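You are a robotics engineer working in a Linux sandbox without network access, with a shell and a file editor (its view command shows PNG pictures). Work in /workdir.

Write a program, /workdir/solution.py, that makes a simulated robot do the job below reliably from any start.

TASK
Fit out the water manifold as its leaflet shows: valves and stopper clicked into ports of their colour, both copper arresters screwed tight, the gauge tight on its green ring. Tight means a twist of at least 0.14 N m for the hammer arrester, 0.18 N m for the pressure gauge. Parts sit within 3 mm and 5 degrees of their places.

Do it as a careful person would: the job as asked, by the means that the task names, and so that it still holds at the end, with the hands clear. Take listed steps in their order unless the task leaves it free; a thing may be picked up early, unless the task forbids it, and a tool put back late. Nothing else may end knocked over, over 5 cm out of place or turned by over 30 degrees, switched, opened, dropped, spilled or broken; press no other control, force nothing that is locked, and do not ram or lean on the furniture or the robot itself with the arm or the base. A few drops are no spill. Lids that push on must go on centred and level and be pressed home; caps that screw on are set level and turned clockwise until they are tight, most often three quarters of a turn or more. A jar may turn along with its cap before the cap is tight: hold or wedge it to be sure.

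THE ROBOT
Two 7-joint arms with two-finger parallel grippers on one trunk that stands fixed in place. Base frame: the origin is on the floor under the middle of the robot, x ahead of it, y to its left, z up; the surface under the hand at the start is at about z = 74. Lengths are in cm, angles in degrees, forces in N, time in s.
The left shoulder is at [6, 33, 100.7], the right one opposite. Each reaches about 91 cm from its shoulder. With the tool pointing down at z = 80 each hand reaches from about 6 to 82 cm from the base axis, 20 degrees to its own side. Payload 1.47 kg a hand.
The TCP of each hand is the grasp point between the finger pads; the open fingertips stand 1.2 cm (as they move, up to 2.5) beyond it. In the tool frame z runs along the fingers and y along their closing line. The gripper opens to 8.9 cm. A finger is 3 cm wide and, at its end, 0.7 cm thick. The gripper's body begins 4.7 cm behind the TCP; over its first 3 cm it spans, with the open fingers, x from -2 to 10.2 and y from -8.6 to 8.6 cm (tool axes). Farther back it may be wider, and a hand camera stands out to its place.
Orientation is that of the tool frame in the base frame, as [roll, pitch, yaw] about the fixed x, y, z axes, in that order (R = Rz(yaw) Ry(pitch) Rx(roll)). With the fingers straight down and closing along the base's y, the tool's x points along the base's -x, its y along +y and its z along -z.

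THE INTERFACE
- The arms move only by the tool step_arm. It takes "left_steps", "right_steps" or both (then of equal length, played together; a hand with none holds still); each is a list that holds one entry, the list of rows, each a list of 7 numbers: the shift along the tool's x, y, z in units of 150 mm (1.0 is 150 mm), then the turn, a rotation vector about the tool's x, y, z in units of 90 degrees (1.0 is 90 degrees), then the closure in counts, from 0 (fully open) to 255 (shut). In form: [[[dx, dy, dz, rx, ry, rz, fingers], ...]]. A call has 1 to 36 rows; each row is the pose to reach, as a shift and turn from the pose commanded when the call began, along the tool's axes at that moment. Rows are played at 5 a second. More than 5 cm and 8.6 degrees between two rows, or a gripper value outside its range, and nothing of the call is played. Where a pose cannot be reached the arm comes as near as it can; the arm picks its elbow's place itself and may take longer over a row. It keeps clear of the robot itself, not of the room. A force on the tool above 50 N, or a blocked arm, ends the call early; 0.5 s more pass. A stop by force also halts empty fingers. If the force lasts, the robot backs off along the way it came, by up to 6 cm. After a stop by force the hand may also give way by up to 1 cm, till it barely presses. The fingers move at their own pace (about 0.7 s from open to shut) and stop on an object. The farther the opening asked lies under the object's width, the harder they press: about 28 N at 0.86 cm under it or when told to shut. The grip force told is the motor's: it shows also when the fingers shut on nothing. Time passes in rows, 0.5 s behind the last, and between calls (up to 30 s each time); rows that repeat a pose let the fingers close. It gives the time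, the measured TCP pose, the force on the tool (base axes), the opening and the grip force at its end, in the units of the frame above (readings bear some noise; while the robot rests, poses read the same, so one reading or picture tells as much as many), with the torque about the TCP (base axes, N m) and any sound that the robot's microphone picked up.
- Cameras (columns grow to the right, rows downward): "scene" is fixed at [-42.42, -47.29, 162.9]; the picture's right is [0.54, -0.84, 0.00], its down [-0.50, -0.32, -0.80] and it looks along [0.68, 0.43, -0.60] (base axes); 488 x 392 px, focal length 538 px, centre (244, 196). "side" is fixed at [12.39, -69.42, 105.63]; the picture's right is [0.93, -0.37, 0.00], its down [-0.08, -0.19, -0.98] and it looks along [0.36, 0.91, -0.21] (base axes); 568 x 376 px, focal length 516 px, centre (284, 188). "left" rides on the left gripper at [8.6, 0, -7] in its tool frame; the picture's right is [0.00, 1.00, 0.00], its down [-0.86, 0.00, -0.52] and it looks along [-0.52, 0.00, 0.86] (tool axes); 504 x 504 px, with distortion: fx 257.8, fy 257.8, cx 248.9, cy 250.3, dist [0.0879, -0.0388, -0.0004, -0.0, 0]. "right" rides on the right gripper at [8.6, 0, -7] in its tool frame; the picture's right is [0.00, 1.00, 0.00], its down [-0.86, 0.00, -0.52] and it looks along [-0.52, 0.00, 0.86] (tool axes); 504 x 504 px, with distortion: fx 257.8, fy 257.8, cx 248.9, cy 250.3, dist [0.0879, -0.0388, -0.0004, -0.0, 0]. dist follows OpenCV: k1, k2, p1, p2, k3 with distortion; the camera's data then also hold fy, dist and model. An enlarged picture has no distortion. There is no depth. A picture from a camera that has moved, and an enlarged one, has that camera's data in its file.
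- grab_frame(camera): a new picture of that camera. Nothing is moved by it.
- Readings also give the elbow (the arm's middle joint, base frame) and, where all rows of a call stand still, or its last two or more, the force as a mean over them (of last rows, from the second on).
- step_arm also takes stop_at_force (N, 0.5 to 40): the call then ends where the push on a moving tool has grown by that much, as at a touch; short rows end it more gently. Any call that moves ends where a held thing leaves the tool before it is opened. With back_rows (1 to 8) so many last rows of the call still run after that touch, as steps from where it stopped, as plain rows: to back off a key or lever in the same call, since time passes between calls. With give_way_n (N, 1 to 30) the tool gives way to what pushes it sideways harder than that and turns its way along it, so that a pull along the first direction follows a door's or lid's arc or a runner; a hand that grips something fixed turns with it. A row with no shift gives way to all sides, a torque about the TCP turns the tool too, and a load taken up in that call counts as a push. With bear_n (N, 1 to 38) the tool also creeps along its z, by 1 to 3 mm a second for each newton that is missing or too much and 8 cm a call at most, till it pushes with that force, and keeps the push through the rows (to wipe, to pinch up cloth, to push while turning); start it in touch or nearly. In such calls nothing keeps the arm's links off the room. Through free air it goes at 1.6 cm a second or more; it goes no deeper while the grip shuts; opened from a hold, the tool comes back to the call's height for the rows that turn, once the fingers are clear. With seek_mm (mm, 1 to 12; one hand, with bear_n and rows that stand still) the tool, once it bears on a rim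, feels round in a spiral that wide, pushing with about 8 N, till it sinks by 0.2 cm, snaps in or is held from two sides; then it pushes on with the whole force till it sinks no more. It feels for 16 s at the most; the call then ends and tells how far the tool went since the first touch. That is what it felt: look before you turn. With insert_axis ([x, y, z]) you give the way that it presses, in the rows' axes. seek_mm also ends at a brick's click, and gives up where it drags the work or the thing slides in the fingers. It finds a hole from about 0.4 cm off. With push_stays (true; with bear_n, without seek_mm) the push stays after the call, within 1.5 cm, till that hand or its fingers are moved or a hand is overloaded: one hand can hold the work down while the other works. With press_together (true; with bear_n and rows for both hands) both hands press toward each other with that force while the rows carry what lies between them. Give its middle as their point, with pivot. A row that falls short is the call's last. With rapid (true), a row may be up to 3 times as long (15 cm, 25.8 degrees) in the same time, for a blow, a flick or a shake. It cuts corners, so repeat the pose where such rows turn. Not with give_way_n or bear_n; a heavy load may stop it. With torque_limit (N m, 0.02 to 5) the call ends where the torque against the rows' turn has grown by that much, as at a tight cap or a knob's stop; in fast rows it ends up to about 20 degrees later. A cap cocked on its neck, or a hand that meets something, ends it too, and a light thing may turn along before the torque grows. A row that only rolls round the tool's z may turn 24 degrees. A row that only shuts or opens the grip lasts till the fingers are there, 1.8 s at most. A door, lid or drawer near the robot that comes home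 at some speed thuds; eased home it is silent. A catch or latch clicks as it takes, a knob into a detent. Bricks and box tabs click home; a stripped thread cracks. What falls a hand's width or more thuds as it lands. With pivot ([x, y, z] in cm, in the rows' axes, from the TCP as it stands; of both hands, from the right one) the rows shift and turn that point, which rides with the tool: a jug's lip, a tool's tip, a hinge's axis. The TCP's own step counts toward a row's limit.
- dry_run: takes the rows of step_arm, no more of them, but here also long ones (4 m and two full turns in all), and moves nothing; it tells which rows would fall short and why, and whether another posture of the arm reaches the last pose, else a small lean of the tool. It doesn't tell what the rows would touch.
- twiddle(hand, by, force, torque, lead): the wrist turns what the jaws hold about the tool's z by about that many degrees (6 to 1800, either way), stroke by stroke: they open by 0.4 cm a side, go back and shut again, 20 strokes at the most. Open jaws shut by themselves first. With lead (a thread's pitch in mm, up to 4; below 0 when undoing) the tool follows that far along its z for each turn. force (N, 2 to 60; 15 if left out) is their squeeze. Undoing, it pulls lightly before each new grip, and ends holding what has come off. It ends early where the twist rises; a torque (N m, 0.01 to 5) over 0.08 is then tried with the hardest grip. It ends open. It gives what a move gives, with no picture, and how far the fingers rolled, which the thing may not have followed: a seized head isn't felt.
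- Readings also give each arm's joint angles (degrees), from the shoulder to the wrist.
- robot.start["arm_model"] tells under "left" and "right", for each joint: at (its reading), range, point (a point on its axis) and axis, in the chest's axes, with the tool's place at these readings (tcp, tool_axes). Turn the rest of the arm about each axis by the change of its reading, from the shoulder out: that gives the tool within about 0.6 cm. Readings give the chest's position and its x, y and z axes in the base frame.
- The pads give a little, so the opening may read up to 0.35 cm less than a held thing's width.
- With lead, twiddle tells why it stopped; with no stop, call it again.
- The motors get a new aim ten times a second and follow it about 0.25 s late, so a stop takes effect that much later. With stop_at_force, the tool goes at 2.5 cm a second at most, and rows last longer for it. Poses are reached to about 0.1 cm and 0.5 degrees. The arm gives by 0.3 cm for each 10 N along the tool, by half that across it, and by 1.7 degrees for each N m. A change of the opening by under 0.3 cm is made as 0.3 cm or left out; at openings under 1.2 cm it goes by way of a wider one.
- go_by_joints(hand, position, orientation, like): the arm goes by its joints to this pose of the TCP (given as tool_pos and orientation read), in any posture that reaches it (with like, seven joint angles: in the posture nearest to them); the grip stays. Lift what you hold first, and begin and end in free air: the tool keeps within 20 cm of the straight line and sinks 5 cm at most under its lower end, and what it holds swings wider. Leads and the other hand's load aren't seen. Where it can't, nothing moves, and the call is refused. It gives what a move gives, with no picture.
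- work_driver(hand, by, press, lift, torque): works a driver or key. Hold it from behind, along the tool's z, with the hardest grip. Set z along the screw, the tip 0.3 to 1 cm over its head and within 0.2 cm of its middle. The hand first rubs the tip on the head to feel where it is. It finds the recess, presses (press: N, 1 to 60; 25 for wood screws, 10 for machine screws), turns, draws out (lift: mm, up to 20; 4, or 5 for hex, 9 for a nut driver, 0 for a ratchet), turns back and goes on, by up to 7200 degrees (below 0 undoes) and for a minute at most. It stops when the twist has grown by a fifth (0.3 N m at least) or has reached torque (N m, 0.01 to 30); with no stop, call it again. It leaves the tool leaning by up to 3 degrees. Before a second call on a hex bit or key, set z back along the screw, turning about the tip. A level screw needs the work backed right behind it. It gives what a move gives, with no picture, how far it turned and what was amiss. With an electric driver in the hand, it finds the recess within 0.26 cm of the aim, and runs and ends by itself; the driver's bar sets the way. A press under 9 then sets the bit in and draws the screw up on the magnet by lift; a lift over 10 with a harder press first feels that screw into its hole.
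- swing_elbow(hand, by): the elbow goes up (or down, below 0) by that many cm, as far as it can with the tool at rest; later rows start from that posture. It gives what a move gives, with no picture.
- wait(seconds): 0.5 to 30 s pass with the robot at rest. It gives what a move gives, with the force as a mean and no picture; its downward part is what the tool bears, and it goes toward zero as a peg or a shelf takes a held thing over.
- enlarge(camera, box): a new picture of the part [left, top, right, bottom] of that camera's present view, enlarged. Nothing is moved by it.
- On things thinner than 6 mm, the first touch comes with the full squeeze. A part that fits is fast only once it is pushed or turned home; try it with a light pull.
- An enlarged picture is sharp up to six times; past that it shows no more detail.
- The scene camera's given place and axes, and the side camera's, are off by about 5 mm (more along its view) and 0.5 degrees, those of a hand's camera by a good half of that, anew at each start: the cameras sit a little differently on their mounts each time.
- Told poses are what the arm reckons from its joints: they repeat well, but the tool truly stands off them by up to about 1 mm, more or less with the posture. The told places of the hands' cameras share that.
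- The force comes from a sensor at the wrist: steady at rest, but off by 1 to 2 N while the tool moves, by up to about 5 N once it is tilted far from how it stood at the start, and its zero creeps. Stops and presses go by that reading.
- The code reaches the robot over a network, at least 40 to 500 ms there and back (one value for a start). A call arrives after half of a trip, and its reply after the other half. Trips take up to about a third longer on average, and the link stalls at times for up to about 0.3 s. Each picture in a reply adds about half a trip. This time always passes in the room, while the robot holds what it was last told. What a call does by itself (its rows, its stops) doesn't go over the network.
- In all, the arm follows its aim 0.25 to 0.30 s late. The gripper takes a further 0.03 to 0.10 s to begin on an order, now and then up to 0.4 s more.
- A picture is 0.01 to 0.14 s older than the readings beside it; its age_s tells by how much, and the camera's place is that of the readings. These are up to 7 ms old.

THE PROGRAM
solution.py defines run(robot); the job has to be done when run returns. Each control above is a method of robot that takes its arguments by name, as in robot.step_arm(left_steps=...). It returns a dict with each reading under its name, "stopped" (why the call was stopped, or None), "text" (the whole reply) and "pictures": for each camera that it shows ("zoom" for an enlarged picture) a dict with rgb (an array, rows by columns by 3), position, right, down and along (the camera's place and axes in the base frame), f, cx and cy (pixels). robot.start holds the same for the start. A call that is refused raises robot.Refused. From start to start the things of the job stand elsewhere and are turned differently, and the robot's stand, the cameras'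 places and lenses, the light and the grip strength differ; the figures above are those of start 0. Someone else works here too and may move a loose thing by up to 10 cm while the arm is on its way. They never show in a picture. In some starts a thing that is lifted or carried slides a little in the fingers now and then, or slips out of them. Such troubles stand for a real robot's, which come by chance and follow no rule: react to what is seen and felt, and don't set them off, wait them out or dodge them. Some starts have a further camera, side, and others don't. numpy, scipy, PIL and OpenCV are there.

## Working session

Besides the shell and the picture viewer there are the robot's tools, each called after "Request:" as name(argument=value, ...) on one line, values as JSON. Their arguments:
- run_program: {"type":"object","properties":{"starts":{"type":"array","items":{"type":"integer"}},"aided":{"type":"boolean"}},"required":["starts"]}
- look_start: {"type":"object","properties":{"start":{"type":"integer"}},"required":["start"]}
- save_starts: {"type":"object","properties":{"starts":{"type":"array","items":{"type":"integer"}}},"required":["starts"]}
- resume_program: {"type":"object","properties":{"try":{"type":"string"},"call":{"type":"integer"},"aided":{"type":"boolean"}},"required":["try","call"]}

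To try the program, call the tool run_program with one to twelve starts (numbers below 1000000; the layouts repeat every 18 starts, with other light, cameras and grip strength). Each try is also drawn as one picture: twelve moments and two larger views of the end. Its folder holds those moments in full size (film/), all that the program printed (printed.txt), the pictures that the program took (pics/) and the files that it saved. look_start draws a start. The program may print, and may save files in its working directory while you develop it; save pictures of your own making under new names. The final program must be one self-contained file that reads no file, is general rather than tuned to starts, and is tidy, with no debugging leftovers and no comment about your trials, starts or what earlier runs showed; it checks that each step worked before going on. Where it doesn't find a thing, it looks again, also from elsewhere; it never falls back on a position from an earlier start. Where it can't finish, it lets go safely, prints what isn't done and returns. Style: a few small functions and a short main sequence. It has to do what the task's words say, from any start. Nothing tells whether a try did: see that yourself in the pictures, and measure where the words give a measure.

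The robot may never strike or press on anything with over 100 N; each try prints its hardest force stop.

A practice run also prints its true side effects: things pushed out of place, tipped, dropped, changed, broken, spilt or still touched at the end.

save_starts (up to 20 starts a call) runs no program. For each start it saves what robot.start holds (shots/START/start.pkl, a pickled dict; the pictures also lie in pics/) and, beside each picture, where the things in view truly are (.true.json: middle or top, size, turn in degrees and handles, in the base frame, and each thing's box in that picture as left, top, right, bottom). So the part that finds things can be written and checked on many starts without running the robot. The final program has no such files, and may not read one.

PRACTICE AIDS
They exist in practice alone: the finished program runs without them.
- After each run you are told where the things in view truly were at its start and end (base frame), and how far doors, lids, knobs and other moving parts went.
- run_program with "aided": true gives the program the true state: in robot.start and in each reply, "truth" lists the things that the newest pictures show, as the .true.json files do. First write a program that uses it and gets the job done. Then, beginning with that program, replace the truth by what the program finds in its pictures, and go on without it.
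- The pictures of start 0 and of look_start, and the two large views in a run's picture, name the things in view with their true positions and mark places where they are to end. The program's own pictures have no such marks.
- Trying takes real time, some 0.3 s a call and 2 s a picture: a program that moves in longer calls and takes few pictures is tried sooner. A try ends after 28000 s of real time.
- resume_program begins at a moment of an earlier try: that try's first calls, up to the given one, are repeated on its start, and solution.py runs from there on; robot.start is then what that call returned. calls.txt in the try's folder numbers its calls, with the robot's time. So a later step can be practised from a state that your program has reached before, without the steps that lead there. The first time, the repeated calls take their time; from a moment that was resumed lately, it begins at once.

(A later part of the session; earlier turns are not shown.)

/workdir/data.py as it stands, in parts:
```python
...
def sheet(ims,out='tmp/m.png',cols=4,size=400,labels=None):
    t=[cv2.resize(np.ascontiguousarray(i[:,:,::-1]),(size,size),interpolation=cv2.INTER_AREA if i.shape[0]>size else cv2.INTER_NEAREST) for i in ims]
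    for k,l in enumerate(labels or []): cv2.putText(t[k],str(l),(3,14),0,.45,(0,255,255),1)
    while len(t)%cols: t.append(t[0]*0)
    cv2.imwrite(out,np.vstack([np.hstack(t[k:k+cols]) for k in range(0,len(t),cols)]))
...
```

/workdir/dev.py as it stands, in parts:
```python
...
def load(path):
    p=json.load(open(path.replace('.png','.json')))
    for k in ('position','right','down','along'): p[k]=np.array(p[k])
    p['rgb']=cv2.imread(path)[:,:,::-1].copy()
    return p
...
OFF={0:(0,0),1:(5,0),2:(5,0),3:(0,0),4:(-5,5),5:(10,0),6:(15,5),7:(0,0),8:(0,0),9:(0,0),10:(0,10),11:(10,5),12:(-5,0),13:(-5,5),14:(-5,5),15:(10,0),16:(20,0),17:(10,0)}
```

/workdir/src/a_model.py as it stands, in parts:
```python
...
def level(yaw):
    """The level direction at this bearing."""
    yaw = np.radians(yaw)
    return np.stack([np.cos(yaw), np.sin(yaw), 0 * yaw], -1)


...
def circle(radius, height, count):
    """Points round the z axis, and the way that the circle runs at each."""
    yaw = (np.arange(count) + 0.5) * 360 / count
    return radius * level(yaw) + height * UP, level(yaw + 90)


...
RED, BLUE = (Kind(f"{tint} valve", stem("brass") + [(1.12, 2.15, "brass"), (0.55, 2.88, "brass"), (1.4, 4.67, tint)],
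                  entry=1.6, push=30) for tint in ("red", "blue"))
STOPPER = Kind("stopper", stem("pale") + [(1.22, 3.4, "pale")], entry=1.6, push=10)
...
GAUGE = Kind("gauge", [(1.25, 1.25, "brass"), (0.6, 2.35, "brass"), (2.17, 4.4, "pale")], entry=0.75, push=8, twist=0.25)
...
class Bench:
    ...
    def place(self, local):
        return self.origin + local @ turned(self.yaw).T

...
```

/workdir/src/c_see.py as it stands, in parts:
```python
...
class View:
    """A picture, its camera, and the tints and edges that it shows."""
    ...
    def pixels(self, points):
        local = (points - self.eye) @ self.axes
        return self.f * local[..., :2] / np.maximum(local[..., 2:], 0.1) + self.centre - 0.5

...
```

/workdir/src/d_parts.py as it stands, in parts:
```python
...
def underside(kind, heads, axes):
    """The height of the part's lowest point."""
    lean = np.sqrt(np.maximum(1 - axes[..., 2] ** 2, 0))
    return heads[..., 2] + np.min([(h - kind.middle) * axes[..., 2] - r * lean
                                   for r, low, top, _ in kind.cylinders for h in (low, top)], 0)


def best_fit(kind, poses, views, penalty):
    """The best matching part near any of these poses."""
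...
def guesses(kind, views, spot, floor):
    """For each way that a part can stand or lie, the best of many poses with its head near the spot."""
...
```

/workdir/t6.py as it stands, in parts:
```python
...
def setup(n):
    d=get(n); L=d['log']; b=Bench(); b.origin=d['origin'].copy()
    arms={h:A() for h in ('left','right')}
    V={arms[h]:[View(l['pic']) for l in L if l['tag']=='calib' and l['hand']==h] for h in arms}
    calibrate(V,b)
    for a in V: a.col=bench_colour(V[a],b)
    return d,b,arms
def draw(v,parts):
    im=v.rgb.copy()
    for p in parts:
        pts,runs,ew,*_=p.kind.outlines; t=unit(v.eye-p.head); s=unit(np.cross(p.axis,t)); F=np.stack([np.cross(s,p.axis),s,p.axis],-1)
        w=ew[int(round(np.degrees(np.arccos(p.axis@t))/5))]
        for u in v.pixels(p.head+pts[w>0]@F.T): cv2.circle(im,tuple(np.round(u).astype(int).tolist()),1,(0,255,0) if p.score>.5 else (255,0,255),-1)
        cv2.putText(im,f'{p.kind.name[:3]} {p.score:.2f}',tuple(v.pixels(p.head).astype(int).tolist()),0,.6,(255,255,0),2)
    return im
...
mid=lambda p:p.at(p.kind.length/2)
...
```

```bash
cd /workdir; cat src/d_parts.py; cat data.py; cat t6.py
```

```text
# ---------------------------------------------------------------- finding the parts

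SURE = 0.6


def in_sight(kind, points, toward):
    """Which of these points of a part no other bit of it hides from that direction."""
    probes = points[:, None] + np.arange(0.12, 8, 0.1)[:, None] * toward
    radial, height = np.hypot(probes[..., 0], probes[..., 1]), probes[..., 2]
    hidden = [(radial < radius - 0.04) & (radial > kind.bore + 0.04 * np.sign(kind.bore) - 1e-9)
              & (height > low + 0.01) & (height < top - 0.01) for radius, low, top, _ in kind.cylinders]
    return ~np.any(hidden, (0, 2))


def outlines(kind):
    """Points on a part's edges and faces, with their weights for each angle of view (in 5 degree steps from +z to +x)."""
    edges, faces = [], []
    for radius, low, top, tint in kind.cylinders:
        heights = np.linspace(low, top, 2 * int(np.ceil((top - low) / 0.4)) + 1)[1::2]
        edges += [(grid([0], (-radius, radius), heights), np.tile(UP, (2 * len(heights), 1)))]
        for end, out in ((low, -UP), (top, UP)):
            if radius >= max([r for r, a, b, _ in kind.cylinders if end in (a, b)]):
                edges += [circle(r, end, int(12 * r)) for r in (radius, kind.bore) if r]
                faces += [(circle((max(kind.bore, 0.5 * radius) + radius) / 2, end, 6)[0], np.tile(out, (6, 1)), tint)]
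        faces += [(rim, unit(rim * [1, 1, 0]), tint) for rim in (circle(radius, h, 6)[0] for h in heights[::2])]
    points, runs = (np.vstack(v) for v in zip(*edges))
    spots, normals = (np.vstack([face[k] for face in faces if face[2]]) for k in (0, 1))
    tints = np.concatenate([[tint] * len(spot) for spot, _, tint in faces if tint])
    towards = hand_axes(0, np.arange(180, -1, -5))[..., 2]
    edge_weights = np.array([in_sight(kind, points, t) * np.linalg.norm(np.cross(runs, t), axis=1) for t in towards])
    face_weights = np.array([in_sight(kind, spots, t) * np.maximum(normals @ t, 0) for t in towards])
    shares = lambda weights: weights / weights.sum(1, keepdims=True)
    return points - kind.middle * UP, runs, shares(edge_weights), spots - kind.middle * UP, tints, shares(face_weights)


def match(kind, heads, axes, views, slack):
    """How well a part of this kind at each of these poses explains the views, give or take slack."""
    kind.outlines = kind.outlines or outlines(kind)
    points, runs, edge_weights, spots, tints, face_weights = kind.outlines
    total = 0
    for view in views:
        sigma = view.sigma(slack, heads[0])
        toward = unit(view.eye - heads)
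        side = unit(np.cross(axes, toward) + 1e-9)
        frame = np.stack([np.cross(side, axes), side, axes], -1)
        angle = np.round(np.degrees(np.arccos(np.clip((axes * toward).sum(1), -1, 1))) / 5).astype(int)
        pixels = view.pixels(placed(points, heads, frame))
        along = view.pixels(placed(points + 0.01 * runs, heads, frame)) - pixels
        edge = (view.edge_match(pixels, along, sigma) * edge_weights[angle]).sum(1)
        pixels, weights = view.pixels(placed(spots, heads, frame)), face_weights[angle]
        colour = sum((view.read(t, sigma, pixels[:, tints == t]) * weights[:, tints == t]).sum(1) for t in set(tints))
        total = total + np.sqrt(np.maximum(edge + 0.1, 0) / 1.1 * colour)
    return total / len(views)


def underside(kind, heads, axes):
    """The height of the part's lowest point."""
    lean = np.sqrt(np.maximum(1 - axes[..., 2] ** 2, 0))
    return heads[..., 2] + np.min([(h - kind.middle) * axes[..., 2] - r * lean
                                   for r, low, top, _ in kind.cylinders for h in (low, top)], 0)


def best_fit(kind, poses, views, penalty):
    """The best matching part near any of these poses."""
    score = lambda p, slack: match(kind, p[:, :3], p[:, 3:], views, slack) - penalty(p[:, :3], p[:, 3:])
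    poses = climb(score, poses, 0.3, 0.2, np.geomspace(0.2, 0.07, 8))
    poses = climb(score, poses[np.argsort(-score(poses, 0.07))[:2]], 0.12, 0.08, np.geomspace(0.08, 0.04, 12))
    scores = score(poses, 0.06)
    return Part(kind, *poses[scores.argmax()].reshape(2, 3), scores.max())


def guesses(kind, views, spot, floor):
    """For each way that a part can stand or lie, the best of many poses with its head near the spot."""
    rng, poses = np.random.default_rng(0), []
    for tilt, count in ((0, 60), (50, 200), (78, 300), (90, 300), (120, 150), (180, 60)):
        axes = -hand_axes(rng.uniform(0, 360, count), tilt)[..., 2]
        slide = rng.normal(size=(count, 1)) * (kind.length - kind.middle) / 3
        heads = spot + rng.normal(size=(count, 3)) * [0.25, 0.25, 0.5] + axes * slide
        heads[:, 2] += np.maximum(floor - underside(kind, heads, axes), 0)
        scores = match(kind, heads, axes, views, 0.25)
        poses += [np.r_[heads[scores.argmax()], axes[scores.argmax()]]] * int(scores.max() > 0.4)
    return np.array(poses)


def search(kind, views, bench, centre, radius, thorough):
    """The loose parts of this kind that the views show round the centre."""
    floor, span = bench.origin[2], np.arange(-radius, radius, 0.4)
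    heights = np.arange(min(kind.radius, kind.length - kind.middle), 7, 0.4)
    cells = (grid(span, span, heights) + [*centre[:2], floor]).reshape(len(span) ** 2, -1, 3)
    sigma = views[0].sigma(0.6 * kind.radius, centre)
    tinted = np.mean([np.sqrt(view.read(kind.tint, sigma, view.pixels(cells))) for view in views], 0) ** 2 - 0.005 * heights
    cells, tinted = cells[np.arange(len(cells)), tinted.argmax(1)], tinted.max(1)
    x, y, _ = bench.local(cells).T
    tinted[(x < FRONT_X - 1) | (y > WALL_Y) | (x > LEAFLET_X + 8)] = 0
    if kind.tint == "pale" and not thorough:
        tinted[(np.abs(x) < 9) & (np.abs(y) < 18.5) | (x > LEAFLET_X)] = 0
    clear = lambda place, reach: tinted * (np.linalg.norm((cells - place)[:, :2], axis=1) > reach)
    for part in bench.fitted:
        tinted = clear(part.head, 1.5)

    def unsupported(heads, axes):
        over = underside(kind, heads, axes) - floor
        return 0.3 * np.maximum(-over, 0) + 0.12 * np.clip(over, 0, 0.5)

    parts = []
    for _ in range(20 if thorough else 8):
        if tinted.max() < 0.3:
            break
        spot = cells[tinted.argmax()]
        poses, tinted = guesses(kind, views, spot, floor), clear(spot, 1.5 * kind.radius)
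        part = best_fit(kind, poses, views, unsupported) if len(poses) else None
        if part and part.score > SURE - 0.05 * thorough:
            parts.append(part)
            for point in part.at(np.arange(0, kind.length, 0.5)):
                tinted = clear(point, kind.radius)
    return parts


def overlap(one, other):
    """Whether two parts would take up the same room."""
    a, b = (part.at(np.linspace(part.kind.middle, part.kind.length - 0.4, 4)) for part in (one, other))
    return np.linalg.norm(a[:, None] - b, axis=2).min() < 0.6 * min(one.kind.radius, other.kind.radius) + 0.4


def take_stock(views, bench, centre, radius, thorough=False):
    """Renews the list of loose parts from views that show the bench to this radius round the centre."""
    wanted = Counter(kind for kind, _ in LEAFLET) - Counter(part.kind for part in bench.fitted)
    seen = [part for kind in wanted for part in search(kind, views, bench, centre, radius, thorough)]
    known = [part for part in bench.loose if np.hypot(*(part.head - centre)[:2]) > radius - 3.5]
    bench.loose = []
    for part in sorted(seen, key=lambda part: -part.score) + known:
        if not any(overlap(part, other) for other in bench.loose + bench.fitted):
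            bench.loose.append(part)


def sight_again(arm, part):
    """The part as one more picture shows it, if it lies about where it was."""
    strayed = lambda heads, axes: 0.5 * np.abs(heads[:, 2] - part.head[2]) + np.abs(axes[:, 2] - part.axis[2])
    view = arm.picture(part.at(part.kind.length / 2), 5.5)
    return best_fit(part.kind, np.r_[part.head, part.axis][None], [view], strayed)


def sight_held(arm):
    """Measures how the part sits between the fingers."""
    held, jaws = arm.held.moved(arm.place, arm.axes), arm.axes[:, 1]
    swings = Rotation.from_rotvec(np.outer([0, 0, 0, 0, 0, 15, -15, 35, -35, 60, -60], jaws), degrees=True)
    shifts = np.zeros((len(swings), 3))
    shifts[1:5] = np.array([[0.6, 0, 0], [-0.6, 0, 0], [0, 0, 0.6], [0, 0, -0.6]]) @ arm.axes.T

    def strayed(heads, axes):
        sideways = np.abs((heads - held.head) @ jaws) + 2 * np.abs((axes - held.axis) @ jaws)
        return 0.15 * sideways + 0.03 * np.linalg.norm(heads - held.head, axis=1) + 0.1 * np.linalg.norm(axes - held.axis, axis=1)

    view = arm.picture(held.at(held.kind.length / 2), 2.5 + held.kind.length / 2)
    seen = best_fit(held.kind, np.hstack([held.head + shifts, swings.apply(held.axis)]), [view], strayed)
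    if seen.score > SURE - 0.1:
        arm.held = seen.seen_from(arm.place, arm.axes)
import pickle,glob,cv2,numpy as np
def get(n):
    d=pickle.load(open(sorted(glob.glob(f'runs/*_start{n}/data.pkl'))[-1],'rb'))
    for l in d['log']: l['pic']['rgb']=cv2.imdecode(l['pic']['rgb'],1)
    return d
def sheet(ims,out='tmp/m.png',cols=4,size=400,labels=None):
    t=[cv2.resize(np.ascontiguousarray(i[:,:,::-1]),(size,size),interpolation=cv2.INTER_AREA if i.shape[0]>size else cv2.INTER_NEAREST) for i in ims]
    for k,l in enumerate(labels or []): cv2.putText(t[k],str(l),(3,14),0,.45,(0,255,255),1)
    while len(t)%cols: t.append(t[0]*0)
    cv2.imwrite(out,np.vstack([np.hstack(t[k:k+cols]) for k in range(0,len(t),cols)]))
np.set_printoptions(precision=2,suppress=True,linewidth=170)
from data import *
import time,sys
exec(''.join(open('src/'+f).read() for f in ('a_model.py','b_arm.py','c_see.py','d_parts.py')))
class A: pass
def setup(n):
    d=get(n); L=d['log']; b=Bench(); b.origin=d['origin'].copy()
    arms={h:A() for h in ('left','right')}
    V={arms[h]:[View(l['pic']) for l in L if l['tag']=='calib' and l['hand']==h] for h in arms}
    calibrate(V,b)
    for a in V: a.col=bench_colour(V[a],b)
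    return d,b,arms
def draw(v,parts):
    im=v.rgb.copy()
    for p in parts:
        pts,runs,ew,*_=p.kind.outlines; t=unit(v.eye-p.head); s=unit(np.cross(p.axis,t)); F=np.stack([np.cross(s,p.axis),s,p.axis],-1)
        w=ew[int(round(np.degrees(np.arccos(p.axis@t))/5))]
        for u in v.pixels(p.head+pts[w>0]@F.T): cv2.circle(im,tuple(np.round(u).astype(int).tolist()),1,(0,255,0) if p.score>.5 else (255,0,255),-1)
        cv2.putText(im,f'{p.kind.name[:3]} {p.score:.2f}',tuple(v.pixels(p.head).astype(int).tolist()),0,.6,(255,255,0),2)
    return im
NAME={'valve cartridge':(RED,BLUE),'blanking stopper':(STOPPER,),'sealing ring':(RING,),'hammer arrester':(ARRESTER,),'pressure gauge':(GAUGE,)}
mid=lambda p:p.at(p.kind.length/2)
if __name__=='__main__':
  ims=[]
  for n in map(int,sys.argv[1:]):
    d,b,arms=setup(n); L=[l for l in d['log'] if l['tag'][0]=='tile']; allv=[]; t0=time.time()
    for tag in dict.fromkeys((l['tag'],l['hand']) for l in L):
        g=[l for l in L if (l['tag'],l['hand'])==tag][:2]
        if len(g)<2: continue
        vs=[View(l['pic'],arms[l['hand']].col,arms[l['hand']].eye_error) for l in g]; allv+=vs
        take_stock(vs,b,b.place(np.array([*tag[0][1:],1.3])),11)
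        for p in b.loose:
            if not hasattr(p,'v'): p.v=vs[0]
    t1=time.time(); find_block(allv,b)
    print(n,'t',round(t1-t0,1),round(time.time()-t1,1),'block',b.block and (b.block[0].top-d['origin'],b.block[0].yaw.round(1)),'missing',{k.name:v for k,v in b.missing().items()},sorted(round(float(p.score),2) for p in b.loose)[:4])
    for p in b.loose:
        e=min((mid(p)-t['centre'] for t in d['truth'] if p.kind in NAME.get(t['name'],())),key=np.linalg.norm)
        if np.abs(e).max()>.25: print('   ',p.kind.name,round(p.score,2),b.local(p.head),e); ims.append(draw(p.v,[p]))
    for t in d['truth']:
        if t['name'] in NAME and not any(np.linalg.norm(mid(p)-t['centre'])<1 for p in b.loose): print('    missed',t['name'],b.local(np.array(t['centre'])))
  if ims: sheet(ims[:12],cols=4,size=400)
```

View /workdir/start0/pics/000_left.png

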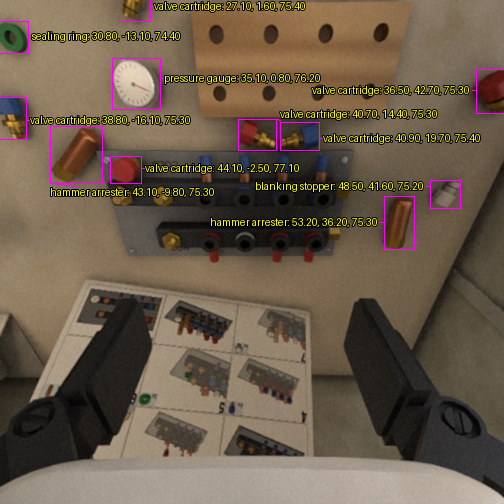

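```bash
cd /workdir; cat d1.py; cat fake.py; cat t2.py; cat lst.py; cat dev.py | head -60; time python t6.py 18 19 20 21 22 23 25 26
```

```text
import pickle,time
class View:
    def __init__(s,pic,err): s.pic=pic
def run(robot):
    tr={}
    b=[t for t in robot.start['truth'] if t['name']=='valve block']
    bench=Bench(); 
    bench.origin=np.array([b[0]['centre'][0]+17.7,b[0]['centre'][1]-8.9,74.]) if b else np.array([51,9.6,74.])
    L,R=Arm(robot,'left',bench),Arm(robot,'right',bench); L.other,R.other=R,L
    bench.columns=[(a.chain.shoulder+8*UP,0,(0,0),7.5) for a in (L,R)]
    bench.solids=[(bench.origin+[-8,0,9],0,(22,45),0)]
    log=[]
    orig=robot.enlarge
    class Rb:
        start=robot.start; Refused=robot.Refused
        def step_arm(s,**k): return robot.step_arm(**k)
        def go_by_joints(s,**k):
            r=robot.go_by_joints(**k); q=np.array(r[k['hand']+'_joint angles'])
            print('go',k['hand'],r['time'],np.round(k['position']),np.round(k['like']).astype(int).tolist(),'dq',np.abs(q-k['like']).max().round(1),'dp',np.abs(np.array(r[k['hand']+'_tool_pos'])-k['position']).max().round(2),r['stopped'] or '')
            return r
        def enlarge(s,**k):
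            r=orig(**k); log.append(dict(tag=tag,hand=k['camera'],box=k['box'],pic=r['pictures']['zoom'],truth=r.get('truth')))
            for t in r.get('truth',[]): tr[(t['name'],tuple(t['centre']))]=t
            return r
    L.robot=R.robot=rb=Rb()
    tag='start'
    rb.enlarge(camera='left',box=[0,0,504,504]); rb.enlarge(camera='right',box=[0,0,504,504])
    t0=time.process_time()
    def attempt(f,*a,**k):
        try: f(*a,**k)
        except (Trouble,robot.Refused) as e: print('FAIL',tag,e)
    attempt(L.park)
    for A in (R,L):
        tag='calib'; attempt(A.look,bench.origin+3*UP,15,5,turning=300)
        for y in ((-30,-12,6) if A is R else (6,24,35)):
            for x in (-20,-2):
                tag=('tile',x,y); attempt(A.look,bench.origin+[x,y,1.3],12,3 if y==6 else 2)
        for t in list(tr.values()):
            if any(k in t['name'] for k in ('cartridge','stopper','arrester','ring','gauge')) and (t['centre'][1]-bench.origin[1]>3)==(A is L):
                tag=('part',t['name'],t['centre']); attempt(A.look,np.array(t['centre']),7,2)
        tag='park'; attempt(A.park)
    for l in log: l['pic']=dict(l['pic'],rgb=cv2.imencode('.png',l['pic']['rgb'])[1])
    pickle.dump(dict(log=log,truth=list(tr.values()),origin=bench.origin,start={k:v for k,v in robot.start.items()}),open('data.pkl','wb'))
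    print('cpu',time.process_time()-t0,len(log))
"""kinematic stand-in for quick offline checks"""
import pickle,numpy as np
from scipy.spatial.transform import Rotation
class Fake:
    class Refused(Exception): pass
    def __init__(s,n,G):
        s.start=pickle.load(open(f'shots/{n}/start.pkl','rb')); s.r=dict(s.start); s.G=G
        import json,glob
        s.start['truth']=[t for f in glob.glob(f'shots/{n}/pics/*.true.json') for t in json.load(open(f))['things']]
        s.ch={h:G['Chain'](s.start,h) for h in ('left','right')}
    def put(s,h,p,R,q):
        s.r=dict(s.r); s.r[h+'_tool_pos']=list(p); s.r[h+'_orientation']=list(Rotation.from_matrix(R).as_euler('xyz',degrees=True)); s.r[h+'_joint angles']=list(q); return s.r
    def go_by_joints(s,hand,position,orientation,like):
        s.r['time']+=1.2+np.abs(np.array(like)-s.r[hand+'_joint angles']).max()/52
        return s.put(hand,position,Rotation.from_euler('xyz',orientation,degrees=True).as_matrix(),like)
    def step_arm(s,**k): return s.r
    def enlarge(s,camera,box): return dict(s.r,pictures=dict(zoom=s.start['pictures'][camera]),truth=s.start['truth'])
import sys
from fake import Fake
G={}; exec(open('solution.py').read(),G)
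for n in map(int,sys.argv[1:]): print('==',n); G['run'](Fake(n,G))
import json,glob,pickle
for s in range(18):
    seen={}
    for f in glob.glob(f'shots/{s}/pics/*.true.json'):
        for t in json.load(open(f))['things']:
            if 'mailer' in t['name']: continue
            seen[(t['name'],tuple(t['centre']))]=t
    st=pickle.load(open(f'shots/{s}/start.pkl','rb'))
    print('==',s,list(st['pictures']),st['left_tool_pos'],st['right_tool_pos'],st['left_orientation'],st['chest position'], 'f',st['pictures']['left']['f'], st['pictures']['left']['rgb'].shape)
    print('; '.join(f"{k[0].split()[0][:5]} {k[1][0]},{k[1][1]},{k[1][2]} t{t.get('tilt')}" for k,t in sorted(seen.items())))
import json, cv2, numpy as np
def load(path):
    p=json.load(open(path.replace('.png','.json')))
    for k in ('position','right','down','along'): p[k]=np.array(p[k])
    p['rgb']=cv2.imread(path)[:,:,::-1].copy()
    return p
def ray(p,u,v):
    d=p['along']+p['right']*(u-p['cx'])/p['f']+p['down']*(v-p['cy'])/p['f']; return d/np.linalg.norm(d)
def onz(p,u,v,z):
    d=ray(p,u,v); return p['position']+d*(z-p['position'][2])/d[2]
def onx(p,u,v,x,ax=0):
    d=ray(p,u,v); return p['position']+d*(x-p['position'][ax])/d[ax]
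def tri(obs):
    A=np.zeros((3,3));b=np.zeros(3)
    for p,u,v in obs:
        d=ray(p,u,v); M=np.eye(3)-np.outer(d,d); A+=M;b+=M@p['position']
    return np.linalg.solve(A,b)
np.set_printoptions(precision=2,suppress=True,linewidth=160)
OFF={0:(0,0),1:(5,0),2:(5,0),3:(0,0),4:(-5,5),5:(10,0),6:(15,5),7:(0,0),8:(0,0),9:(0,0),10:(0,10),11:(10,5),12:(-5,0),13:(-5,5),14:(-5,5),15:(10,0),16:(20,0),17:(10,0)}
18 t 13.1 0.4 block (array([-17.69,   8.86,   2.1 ]), np.float64(-179.7)) missing {'blue valve': 1} [0.63, 0.64, 0.65, 0.65]
    arrester 0.65 [ 1.26 26.11  2.59] [-0.09 -0.37  1.05]
    stopper 0.63 [-15.5   -7.76   2.62] [-12.78 -39.74   0.66]
    missed blanking stopper [-2.41 31.94  1.2 ]
    missed valve cartridge [-27.16  14.6    1.4 ]
19 t 10.8 0.3 block (array([-17.68,   9.01,   2.08]), np.float64(-179.8)) missing {'red valve': 2, 'stopper': 1} [0.62, 0.63, 0.64, 0.66]
    missed valve cartridge [-16.35  22.76   1.3 ]
    missed blanking stopper [-6.06 31.76  1.2 ]
    missed valve cartridge [-9.85 14.66  1.5 ]
20 t 13.6 0.4 block (array([-17.73,   8.91,   2.12]), np.float64(0.1)) missing {'blue valve': 1, 'gauge': 1} [0.61, 0.64, 0.64, 0.68]
    stopper 0.64 [-11.19 -29.04   2.62] [ 15.63 -41.16   0.7 ]
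    missed valve cartridge [-7.9  15.82  2.2 ]
    missed pressure gauge [-11.72 -28.18   2.2 ]
21 t 13.6 0.3 block (array([-17.71,   8.91,   2.09]), np.float64(-0.0)) missing {'red valve': 1} [0.61, 0.64, 0.64, 0.65]
    arrester 0.64 [ -0.86 -22.14   2.76] [-0.23 -0.56  1.18]
    stopper 0.61 [-19.54 -22.76   2.61] [-7.73 -1.79  0.74]
    missed valve cartridge [-10.47  13.18   1.4 ]
22 t 12.1 0.3 block (array([-17.71,   8.8 ,   2.11]), np.float64(-0.1)) missing {} [0.64, 0.64, 0.64, 0.66]
23 t 12.9 0.4 block (array([-17.67,   8.88,   2.11]), np.float64(0.1)) missing {} [0.6, 0.62, 0.66, 0.68]
    blue valve 0.6 [-7.29 -6.06  3.94] [-0.06 -0.7  -0.55]
25 t 11.7 0.3 block (array([-17.68,   8.83,   2.1 ]), np.float64(0.1)) missing {'red valve': 1} [0.63, 0.66, 0.66, 0.67]
    missed valve cartridge [-10.87  16.96   1.4 ]
26 t 12.6 0.3 block (array([-17.69,   8.95,   2.11]), np.float64(0.1)) missing {'stopper': 1, 'blue valve': 1} [0.67, 0.69, 0.72, 0.72]
    missed blanking stopper [-8.89 29.61  1.2 ]
    missed valve cartridge [-10.27  -2.08   1.3 ]
real	1m59.553s
user	1m56.964s
sys	0m2.347s
```

```bash
cd /workdir; cat > t7.py <<'EOF'
from t6 import *
ims=[];lab=[]
for n,kind,loc in [(18,STOPPER,(-2.41,31.94,1.2)),(18,BLUE,(-27.16,14.6,1.4)),(19,RED,(-16.35,22.76,1.3)),(19,RED,(-9.85,14.66,1.5)),(20,BLUE,(-7.9,15.82,2.2)),(20,GAUGE,(-11.72,-28.18,2.2)),(21,RED,(-10.47,13.18,1.4)),(26,BLUE,(-10.27,-2.08,1.3))]:
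    d,b,arms=setup(n); L=[l for l in d['log'] if l['tag'][0]=='tile']
    tags=list(dict.fromkeys((l['tag'],l['hand']) for l in L)); tag=min(tags,key=lambda t:np.abs(np.array(t[0][1:])-loc[:2]).max())
    g=[l for l in L if (l['tag'],l['hand'])==tag][:2]
    vs=[View(l['pic'],arms[l['hand']].col,arms[l['hand']].eye_error) for l in g]
    c=b.place(np.array(loc)); best=None
    for k in range(7):
        spot=c+(k>0)*1.2*level(60.*k)
        ps=guesses(kind,vs,spot,b.origin[2])
        if len(ps):
            p=best_fit(kind,ps,vs,lambda h,a:0.12*np.abs(underside(kind,h,a)-b.origin[2]).clip(0,.5))
            if best is None or p.score>best.score: best=p
    print(n,kind.name,tag,best and (round(best.score,2),mid(best)-c))
    for v in vs:
        im=draw(v,[best]) if best else v.rgb; u=np.clip(v.pixels(c).astype(int),70,504-70)
        ims.append(im[u[1]-70:u[1]+70,u[0]-70:u[0]+70]); lab.append(f'{n} {kind.name}')
sheet(ims,cols=4,size=300,labels=lab)
EOF
python t7.py
```

```text
18 stopper (('tile', -2, 35), 'left') (np.float64(0.53), array([-0.06, -0.  ,  0.03]))
18 blue valve (('tile', -20, 6), 'right') None
19 red valve (('tile', -20, 35), 'left') None
19 red valve (('tile', -2, 6), 'right') None
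20 blue valve (('tile', -2, 24), 'left') (np.float64(0.48), array([ 0.15,  0.23, -0.21]))
20 gauge (('tile', -20, -30), 'right') (np.float64(0.64), array([ 0.16, -0.05, -0.07]))
21 red valve (('tile', -2, 6), 'right') None
26 blue valve (('tile', -2, 6), 'right') (np.float64(0.59), array([-0.04,  0.07, -0.06]))
```

View /workdir/tmp/m.png

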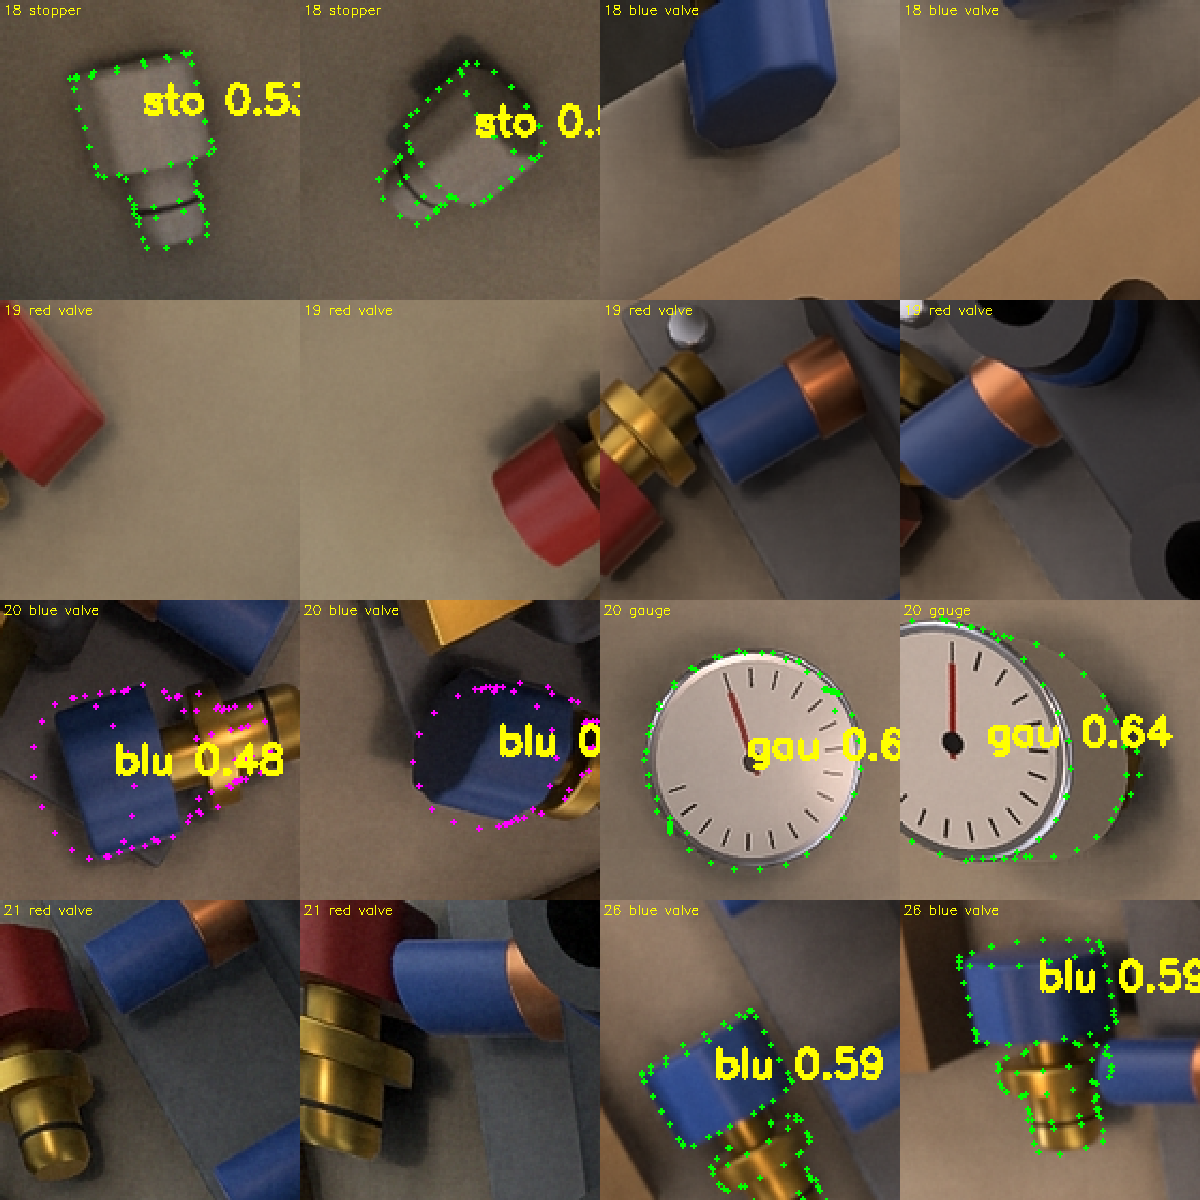

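```bash
cd /workdir; cat > t8.py <<'EOF'
import json,glob,numpy as np,cv2
from dev import OFF
im=np.full((900,600,3),255,np.uint8); P=lambda x,y:(int(400+10*x),int(450-10*y))
cv2.rectangle(im,P(-8.4,-17.8),P(8.4,17.8),(0,0,0)); cv2.rectangle(im,P(-22.7,-2.3),P(-12.7,20.1),(0,90,160)); cv2.line(im,P(-28,-45),P(-28,45),(0,0,0)); cv2.line(im,P(-40,39.7),P(20,39.7),(0,0,0)); cv2.line(im,P(9.5,-45),P(9.5,45),(200,200,200))
A=[]
for s in range(18):
    seen={}
    for f in glob.glob(f'shots/{s}/pics/*.true.json'):
        for t in json.load(open(f))['things']:
            if any(k in t['name'] for k in ('cartridge','stopper','arrester','ring','gauge')): seen[(t['name'],tuple(t['centre']))]=t
    for (n,c),t in seen.items():
        x,y=c[0]-51-OFF[s][0],c[1]-9.6-OFF[s][1]; A.append((x,y))
        col={'v':(0,0,255),'b':(120,120,120),'s':(0,160,0),'h':(0,120,255),'p':(255,0,0)}[n[0]]
        cv2.circle(im,P(x,y),8,col,2); cv2.putText(im,str(s),P(x+.9,y),0,.3,(0,0,0))
print(np.min(A,0),np.max(A,0),len(A)); cv2.imwrite('tmp/m.png',im)
EOF
python t8.py
```

```text
[-27.3 -32.8] [ 4.3 34.1] 216
```

View /workdir/tmp/m.png

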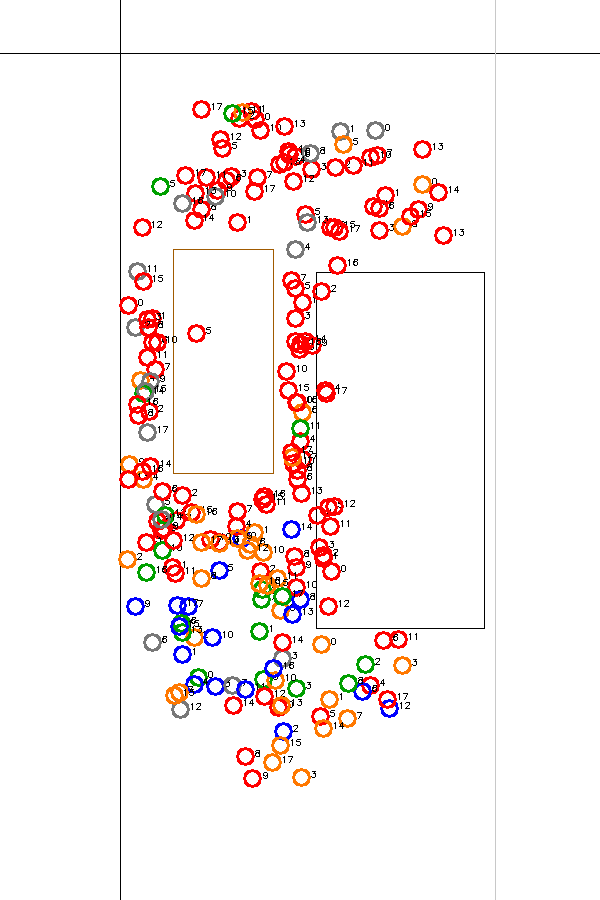

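```bash
cd /workdir; cat lib0.py e1.py; ls runs; for r in runs/01[0-5]*; do echo $r; tail -c 1500 $r/printed.txt | head -30; done 2>/dev/null | cut -c1-220 | tail -70
```

```text
import numpy as np, pickle, time, cv2
from scipy.spatial.transform import Rotation as Rot
class Arm:
    def __init__(s, robot, name):
        s.robot, s.name = robot, name
        s.grip = 0
        s.read(robot.start); s.cp,s.cR=s.p,s.R
    def read(s, r):
        s.r = r
        s.p = np.array(r[s.name+'_tool_pos'])
        s.R = Rot.from_euler('xyz', r[s.name+'_orientation'], degrees=True).as_matrix()
        s.q = np.array(r[s.name+'_joint angles'])
        s.w = r[s.name+'_width']; s.F = np.array(r[s.name+'_force'])
        return r
    def rows(s, p, R, grip, step=3.0, turn=8.0, n=None):
        d = s.cR.T @ (np.array(p)-s.cp); w = Rot.from_matrix(s.cR.T@R).as_rotvec(degrees=True)
        n = n or int(max(1, np.ceil(np.linalg.norm(d)/step), np.ceil(np.linalg.norm(w)/turn)))
        return [[*map(float,d*k/n/15), *map(float,w*k/n/90), grip] for k in range(1,n+1)]
    def move(s, p=None, R=None, grip=None, step=3.0, turn=8.0, n=None, hold=0, **kw):
        p = s.cp if p is None else p; R = s.cR if R is None else R
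        if grip is not None: s.grip = grip
        rows = s.rows(p,R,s.grip,step,turn,n)
        rows += [rows[-1]]*hold
        r=s.read(s.robot.step_arm(**{s.name+'_steps':[rows]}, **kw))
        s.cp,s.cR=(s.p,s.R) if r['stopped'] or 'bear_n' in kw or 'give_way_n' in kw else (np.array(p,float),R)
        return r
def down(yaw, tilt=0):
    """tool x points at azimuth yaw; tilt>0 lifts the camera side"""
    c,s_=np.cos(np.radians(yaw)),np.sin(np.radians(yaw))
    R=np.array([[c,s_,0],[s_,-c,0],[0,0,-1.]])
    return R@Rot.from_euler('y',tilt,degrees=True).as_matrix()
def proj(pic, P):
    d=np.atleast_2d(P)-pic['position']; z=d@pic['along']
    x,y=d@pic['right']/z, d@pic['down']/z
    if 'dist' in pic:
        k1,k2,p1,p2,k3=pic['dist']; r2=x*x+y*y; g=1+k1*r2+k2*r2*r2+k3*r2**3
        x,y=x*g+2*p1*x*y+p2*(r2+2*x*x), y*g+p1*(r2+2*y*y)+2*p2*x*y
    return np.stack([pic['cx']+pic['f']*x, pic['cy']+pic.get('fy',pic['f'])*y],-1)
def campic(arm):
    pic=dict(f=257.8,cx=248.9,cy=250.3,dist=[0.0879,-0.0388,-0.0004,0,0],rgb=np.zeros((504,504,3)))
    pic.update(position=arm.p+arm.R@[8.6,0,-7], right=arm.R@[0,1,0], down=arm.R@[-.856,0,-.517], along=arm.R@[-.517,0,.856])
    return pic
def zoom(robot, cam, pic, P, rad):
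    u,v=proj(pic,np.array(P,float))[0]; d=np.linalg.norm(np.array(P)-pic['position']); h=max(rad*pic['f']/d,20)
    H,W=pic['rgb'].shape[:2]
    box=[int(max(u-h,0)),int(max(v-h,0)),int(min(u+h,W)),int(min(v+h,H))]
    return robot.enlarge(camera=cam, box=box)['pictures']['zoom']
def lookat(arm, P, yaw, tilt, dist):
    R=down(yaw,tilt); c=np.array(P)-dist*(R@[-.517,0,.856])
    return c-R@[8.6,0,-7], R
class Kin:
    def __init__(s, start, name):
        m=start['arm_model'][name]; C=np.array(start['chest axes']).T; o=np.array(start['chest position'])
        s.at=np.radians(m['at']); s.lim=np.radians(m['range'])
        s.point=np.array(m['point'])@C.T+o; s.axis=np.array(m['axis'])@C.T
        s.axis/=np.linalg.norm(s.axis,axis=1)[:,None]
        s.tcp=C@m['tcp']+o; s.tool=C@np.array(m['tool_axes']).T
    def fk(s,q):
        n=len(q); R=np.tile(np.eye(3),(n,1,1)); t=np.zeros((n,3)); P=[];A=[]
        for i in range(7):
            P.append(R@s.point[i]+t); A.append(R@s.axis[i])
            R=R@Rot.from_rotvec(np.outer(q[:,i]-s.at[i],s.axis[i])).as_matrix()
            t=P[-1]-R@s.point[i]
        return R@s.tcp+t, R@s.tool, np.stack(P,1), np.stack(A,1)
    def ik(s,p,R,seed=None,iters=60):
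        p=np.atleast_2d(p); R=R.reshape(-1,3,3); n=len(p)
        w=p-R[:,:,2]*24.7-s.point[0]
        q=np.tile(np.radians([0,10,0,100,0,60,0.]),(n,1)); q[:,0]=np.arctan2(w[:,1],w[:,0])*s.axis[0,2]
        if seed is not None: q=np.atleast_2d(seed).copy()
        for it in range(iters):
            P,Rq,pts,ax=s.fk(q)
            e=np.hstack([(p-P)/30,Rot.from_matrix(R@Rq.transpose(0,2,1)).as_rotvec()])
            J=np.concatenate([np.cross(ax,P[:,None]-pts)/30,ax],2).transpose(0,2,1)
            pull=-q*[0,0,.3,0,.1,0,0]*(it<iters-10)
            pull+=np.clip(q,s.lim[:,0]+.3,s.lim[:,1]-.3)-q if it<iters-10 else 0
            e2=e-(J@pull[...,None])[...,0]
            dq=pull+(J.transpose(0,2,1)@np.linalg.solve(J@J.transpose(0,2,1)+1e-3*np.eye(6),e2[...,None]))[...,0]
            q=q+dq/np.maximum(1,np.abs(dq).max(1,keepdims=True)/.4)
            q[:,6]=(q[:,6]+np.pi)%(2*np.pi)-np.pi
            q=np.clip(q,s.lim[:,0]+.03,s.lim[:,1]-.03) if it>=iters-10 else q
        return q,np.linalg.norm(e,axis=1)
def goto(arm,p,R):
    k=Kin(arm.robot.start,arm.name)
    q,e=k.ik(np.array(p,float),R)
    r=arm.read(arm.robot.go_by_joints(hand=arm.name,position=list(map(float,p)),orientation=list(map(float,Rot.from_matrix(R).as_euler('xyz',degrees=True))),like=list(map(float,np.degrees(q[0])))))
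    arm.cp,arm.cR=(arm.p,arm.R) if r['stopped'] else (np.array(p,float),R)
    if r['stopped']: print('GOTO STOPPED',r['stopped'],arm.q)
    return r
def brief(arm,tag=''):
    r=arm.r; extra=[l for l in r['text'].split('\n') if not l.startswith(('left_','right_','chest','left j','right j','time','truth','hardest','stops so'))]
    print(tag,'t',r['time'],'p',arm.p,'o',r[arm.name+'_orientation'],'F',arm.F,'T',r[arm.name+'_ft_torque'],'w',arm.w,'g',r[arm.name+'_finger_force'],'q',arm.q.round(0).astype(int).tolist(),'STOP' if r['stopped'] else '',extra)
def counts(w): return int(np.clip(round(255-w*255/8.88),0,255))
def truth(r,name,near):
    c=[t for t in r.get('truth',[]) if name in t['name']]
    t=min(c,key=lambda t:np.linalg.norm(np.array(t['centre'])-near)) if c else None
    return t and (t['centre'],t['tilt'],t['yaw'],t['foot_top_z'])
def run(robot):
    A=Arm(robot,'right'); t0=time.time()
    def see(name,near):
        r=robot.grab_frame(camera='right'); return truth(r,name,near)
    dn=lambda A:list(map(float,A.cR.T@[0,0,-1]))
    L=Arm(robot,'left'); goto(L,[34,34,115],down(90))
    # start 3: arrester at 41.1,-23.1, nut toward +x-y
    t=[t for t in robot.start['truth'] if 'arrester' in t['name'] and t['centre'][1]<-20][0]
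    hd=(t['yaw']+180)%180-90; a=np.array([np.cos(np.radians(hd)),np.sin(np.radians(hd)),0]); print('hd',hd)
    g=np.array(t['centre'])-1.4*a
    R=down(hd,45); kt=np.array([-.7,0,1.5]); p=g-R@kt
    A.move(grip=counts(4.2)); goto(A,p+[0,0,12],R); A.move(p+[0,0,2],hold=2); A.move(p,step=1,stop_at_force=6)
    A.move(grip=255); A.move(p+[0,0,14])
    stud=np.array([54.4,1.55,80.2]); R=down(240,-45); p=stud+[0,0,5.3]-R@kt
    goto(A,p+[0,0,8],R); A.move(p+[0.15,0.1,.5],hold=2); print(see('arrester',stud))
    A.move(n=2,bear_n=8,seek_mm=4,insert_axis=dn(A)); brief(A,'seek'); print(see('arrester',stud))
    A.move(grip=counts(3.6)); A.move(A.p+[0,0,10]); print('released',see('arrester',stud))
    top=stud+[0,0,7.3]; goto(A,top+[0,0,7],down(90)); p=top+[0,0,.3]; A.move(p,step=1,stop_at_force=6)
    for k in range(14):
        A.move(grip=255); T0=np.array(A.r['right_ft_torque'])
        r=A.move(p-[0,0,.12],down(-30),turn=20,torque_limit=.12)
        print(k,r['time'],A.r['right_orientation'][2],A.F,A.r['right_ft_torque'][2],T0[2],r['stopped'] and r['stopped'][:70],r.get('heard'))
        if r['stopped']: break
        A.move(grip=counts(3.5)); p=p-[0,0,.05]; A.move(p,down(90),turn=20)
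    print(see('arrester',stud))
    for k in range(14):
        r=A.move(None,A.cR@Rot.from_euler('z',4,degrees=True).as_matrix(),n=2,hold=3)
        print(A.r['right_orientation'][2],A.r['right_ft_torque'][2],r.get('heard'),see('arrester',stud)[2] if k%2 else '',end=' | ')
    print(time.time()-t0)
002_start0
003_start0
004_start0
005_start0
006_start0
007_start0
008_start0
009_start0
010_start0
011_start0
012_start0
013_start0
014_start0
014_start15
014_start17
015_start3
016_start18
016_start19
016_start20
016_start21
016_start22
016_start23
016_start24
016_start25
016_start26
runs/010_start0
start t 164.2 p [51.26 35.98 76.83] o [179.9, -44.8, 5.0] F [0.1 0.5 0.9] T [-0.03, 0.11, -0.05] w 4.23 g 0.0 q [-5, 29, 2, 158, 3, -51, -1]  []
Traceback (most recent call last):
  File "solution.py", line 102, in run
    brief(A,'start'); see()
                      ~~~^^
  File "solution.py", line 100, in see
    z=zoom(robot,'left',campic(A),A.p+A.R@(kt+[1,0,1]),6)
                        ~~~~~~^^^
  File "solution.py", line 40, in campic
    pic=dict(arm.robot.start['pictures'][arm.name])
             ~~~~~~~~~~~~~~~~~~~~~~~~~~~^^^^^^^^^^
KeyError: 'left'
runs/011_start0
start t 164.2 p [51.26 35.98 76.83] o [179.9, -44.8, 5.0] F [0.1 0.5 0.9] T [-0.03, 0.11, -0.05] w 4.23 g 0.0 q [-5, 29, 2, 158, 3, -51, -1]  []
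   TRUTH ([53.2, 36.2, 75.3], 90, -84.0, [74.0, 76.6])
close t 166.1 p [51.26 36.   76.85] o [-180.0, -44.8, 5.1] F [0.1 0.7 1. ] T [0.01, 0.08, -0.02] w 2.52 g 27.9 q [-5, 29, 2, 158, 3, -51, -1]  []
   TRUTH ([53.2, 36.2, 75.3], 90, -84.0, [74.0, 76.6])
up t 167.6 p [51.21 35.98 77.32] o [179.9, -44.7, 5.0] F [ 0.2  0.7 -0.3] T [-0.05, 0.1, -0.07] w 2.52 g 27.4 q [-5, 27, 2, 158, 3, -50, -1]  []
   TRUTH ([53.2, 36.1, 75.8], 90, -84.0, [74.5, 77.1])
up t 169.2 p [51.18 36.02 78.38] o [179.9, -44.9, 5.1] F [ 0.   1.1 -0.4] T [-0.08, 0.08, -0.1] w 2.52 g 28.0 q [-5, 25, 2, 159, 3, -49, -1]  []
   TRUTH ([53.2, 36.2, 76.8], 90, -84.0, [75.5, 78.1])
up t 170.8 p [51.16 36.02 81.33] o [179.9, -44.9, 5.1] F [ 0.1  0.9 -0.5] T [-0.07, 0.08, -0.08] w 2.52 g 28.1 q [-5, 16, 2, 161, 3, -42, -1]  []
   TRUTH ([53.1, 36.2, 79.8], 90, -84.0, [78.4, 81.1])
up t 172.9 p [51.18 36.07 91.37] o [179.9, -44.9, 5.1] F [ 0.   0.7 -0.2] T [-0.05, 0.08, -0.06] w 2.52 g 28.5 q [-5, -10, 3, 163, 6, -18, -3]  []
   TRUTH ([53.1, 36.2, 89.8], 90, -84.0, [88.4, 91.1])
runs/012_start0
up t 167.6 p [51.13 36.04 96.87] o [179.9, -44.9, 5.1] F [ 0.2  0.8 -0.2] T [-0.05, 0.11, -0.08] w 2.52 g 28.3 q [-8, -21, 6, 160, 8, -4, -4]  []
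   TRUTH ([53.1, 36.2, 95.3], 90, -84.0, [94.0, 96.6]) [0.29176148 0.01137929 2.50721873]
up t 176.6 p [51.34 35.97 96.65] o [179.8, -47.6, 5.0] F [0.2 0.4 0.8] T [-0.01, 0.11, -0.04] w 0.0 g 22.2 q [-6, -20, 4, 162, 8, -10, -4]  []
   TRUTH ([52.5, 35.6, 75.3], 90, -94.0, [74.0, 76.6]) [-15.00855188   0.41654156  15.22743786]
runs/013_start0
0 166.4 2 2.52 28.3 None None 
1 167.5 6 2.52 27.9 None None 
2 168.6 2 2.52 27.6 None None 
3 169.7 6 2.52 28.2 None None (([53.1, 36.2, 81.3], 90, -84.0, [80.0, 82.6]), array([ 0.27, -0.03,  2.41]))
4 171.1 2 2.52 27.5 None None 
5 172.2 6 2.52 28.0 None None 
6 173.3 2 2.49 27.9 None None 
7 174.4 6 2.49 28.0 None None (([53.1, 36.2, 81.3], 90, -84.0, [80.0, 82.6]), array([ 0.28, -0.03,  2.51]))
8 175.8 2 2.49 27.9 None None 
9 177.4 20 0.0 20.8 stopped in row 4 (left hand): the held thing left the tool; the commanded pose is now the measured one None (([54.0, 35.8, 75.3], 90, -82.0, [74.0, 76.6]), array([-8.03,  0.41, 12.  ]))
runs/014_start0
tilt0 grip255 off0 w2.49 dz0.0 moves15 moved0.0 | tilt45 grip255 off0 w2.49 dz0.0 moves7 moved1.3 | tilt45 grip189 off1.4 w2.49 dz0.0 moves15 moved0.1 | tilt45 grip255 off1.4 w2.49 dz0.0 moves15 moved0.0
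runs/014_start15
tilt0 grip255 off0 w2.49 dz0.0 moves15 moved0.0 | tilt45 grip255 off0 w2.49 dz-0.0 moves15 moved0.0 | tilt45 grip189 off1.4 w2.63 dz0.0 moves15 moved0.1 | tilt45 grip255 off1.4 w2.63 dz0.0 moves15 moved0.0
runs/014_start17
tilt0 grip255 off0 w2.48 dz-0.0 moves15 moved0.0 | tilt45 grip255 off0 w2.48 dz-0.0 moves15 moved0.0 | tilt45 grip189 off1.4 w2.64 dz0.0 moves15 moved0.1 | tilt45 grip255 off1.4 w2.64 dz0.0 moves15 moved0.0
runs/015_start3
hd -73.0
([54.5, 1.8, 84.6], 1, 149.0, [80.7, 88.5])
seek t 28.9 p [53.61  0.16 84.97] o [179.9, 46.2, -119.9] F [-0.2  0.3  0.2] T [0.02, -0.02, 0.02] w 2.48 g 27.7 q [30, 18, 5, 123, 102, 18, 57] STOP ['the right tool went since the first touch: [-0.21, -0.21, -0.98]', '
([54.4, 1.6, 83.0], 0, 149.0, [79.1, 86.9])
released ([54.4, 1.6, 83.0], 0, 149.0, [79.1, 86.9])
0 42.1 -29.9 [-0.4  2.6 -0.1] 0.0 -0.01 None None
1 48.6 -30.3 [-1.4  2.5  1.8] 0.04 0.03 None None
2 55.1 -30.0 [-0.9  2.6  1.8] 0.03 0.01 None None
3 61.9 -30.1 [-1.1  2.3  2.1] 0.04 -0.01 None None
4 68.2 -30.0 [-1.1  2.4  1.8] 0.02 0.03 None None
5 75.0 -29.9 [-1.   2.1  1.8] -0.01 0.02 None None
6 81.5 -30.2 [-1.   2.2  2.3] -0.01 -0.01 None None
7 87.8 -30.3 [-0.8  2.2  1.8] -0.02 0.05 None None
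8 94.2 -17.7 [-0.5  2.   1. ] -0.2 0.02 stopped in row 7 (right hand): the torque grew by the amount asked; th None
([54.4, 1.6, 82.5], 0, 161.0, [78.6, 86.4])
-20.6 0.21 None  | -24.7 0.21 None 154.0 | -28.6 0.21 None  | -32.5 0.28 None 149.0 | -36.8 0.17 None  | -40.7 0.26 None 149.0 | -44.4 0.37 None  | -48.6 0.31 None 149.0 | -52.8 0.29 None  | -56.5 0.26 None 149.0 | -60.8
```

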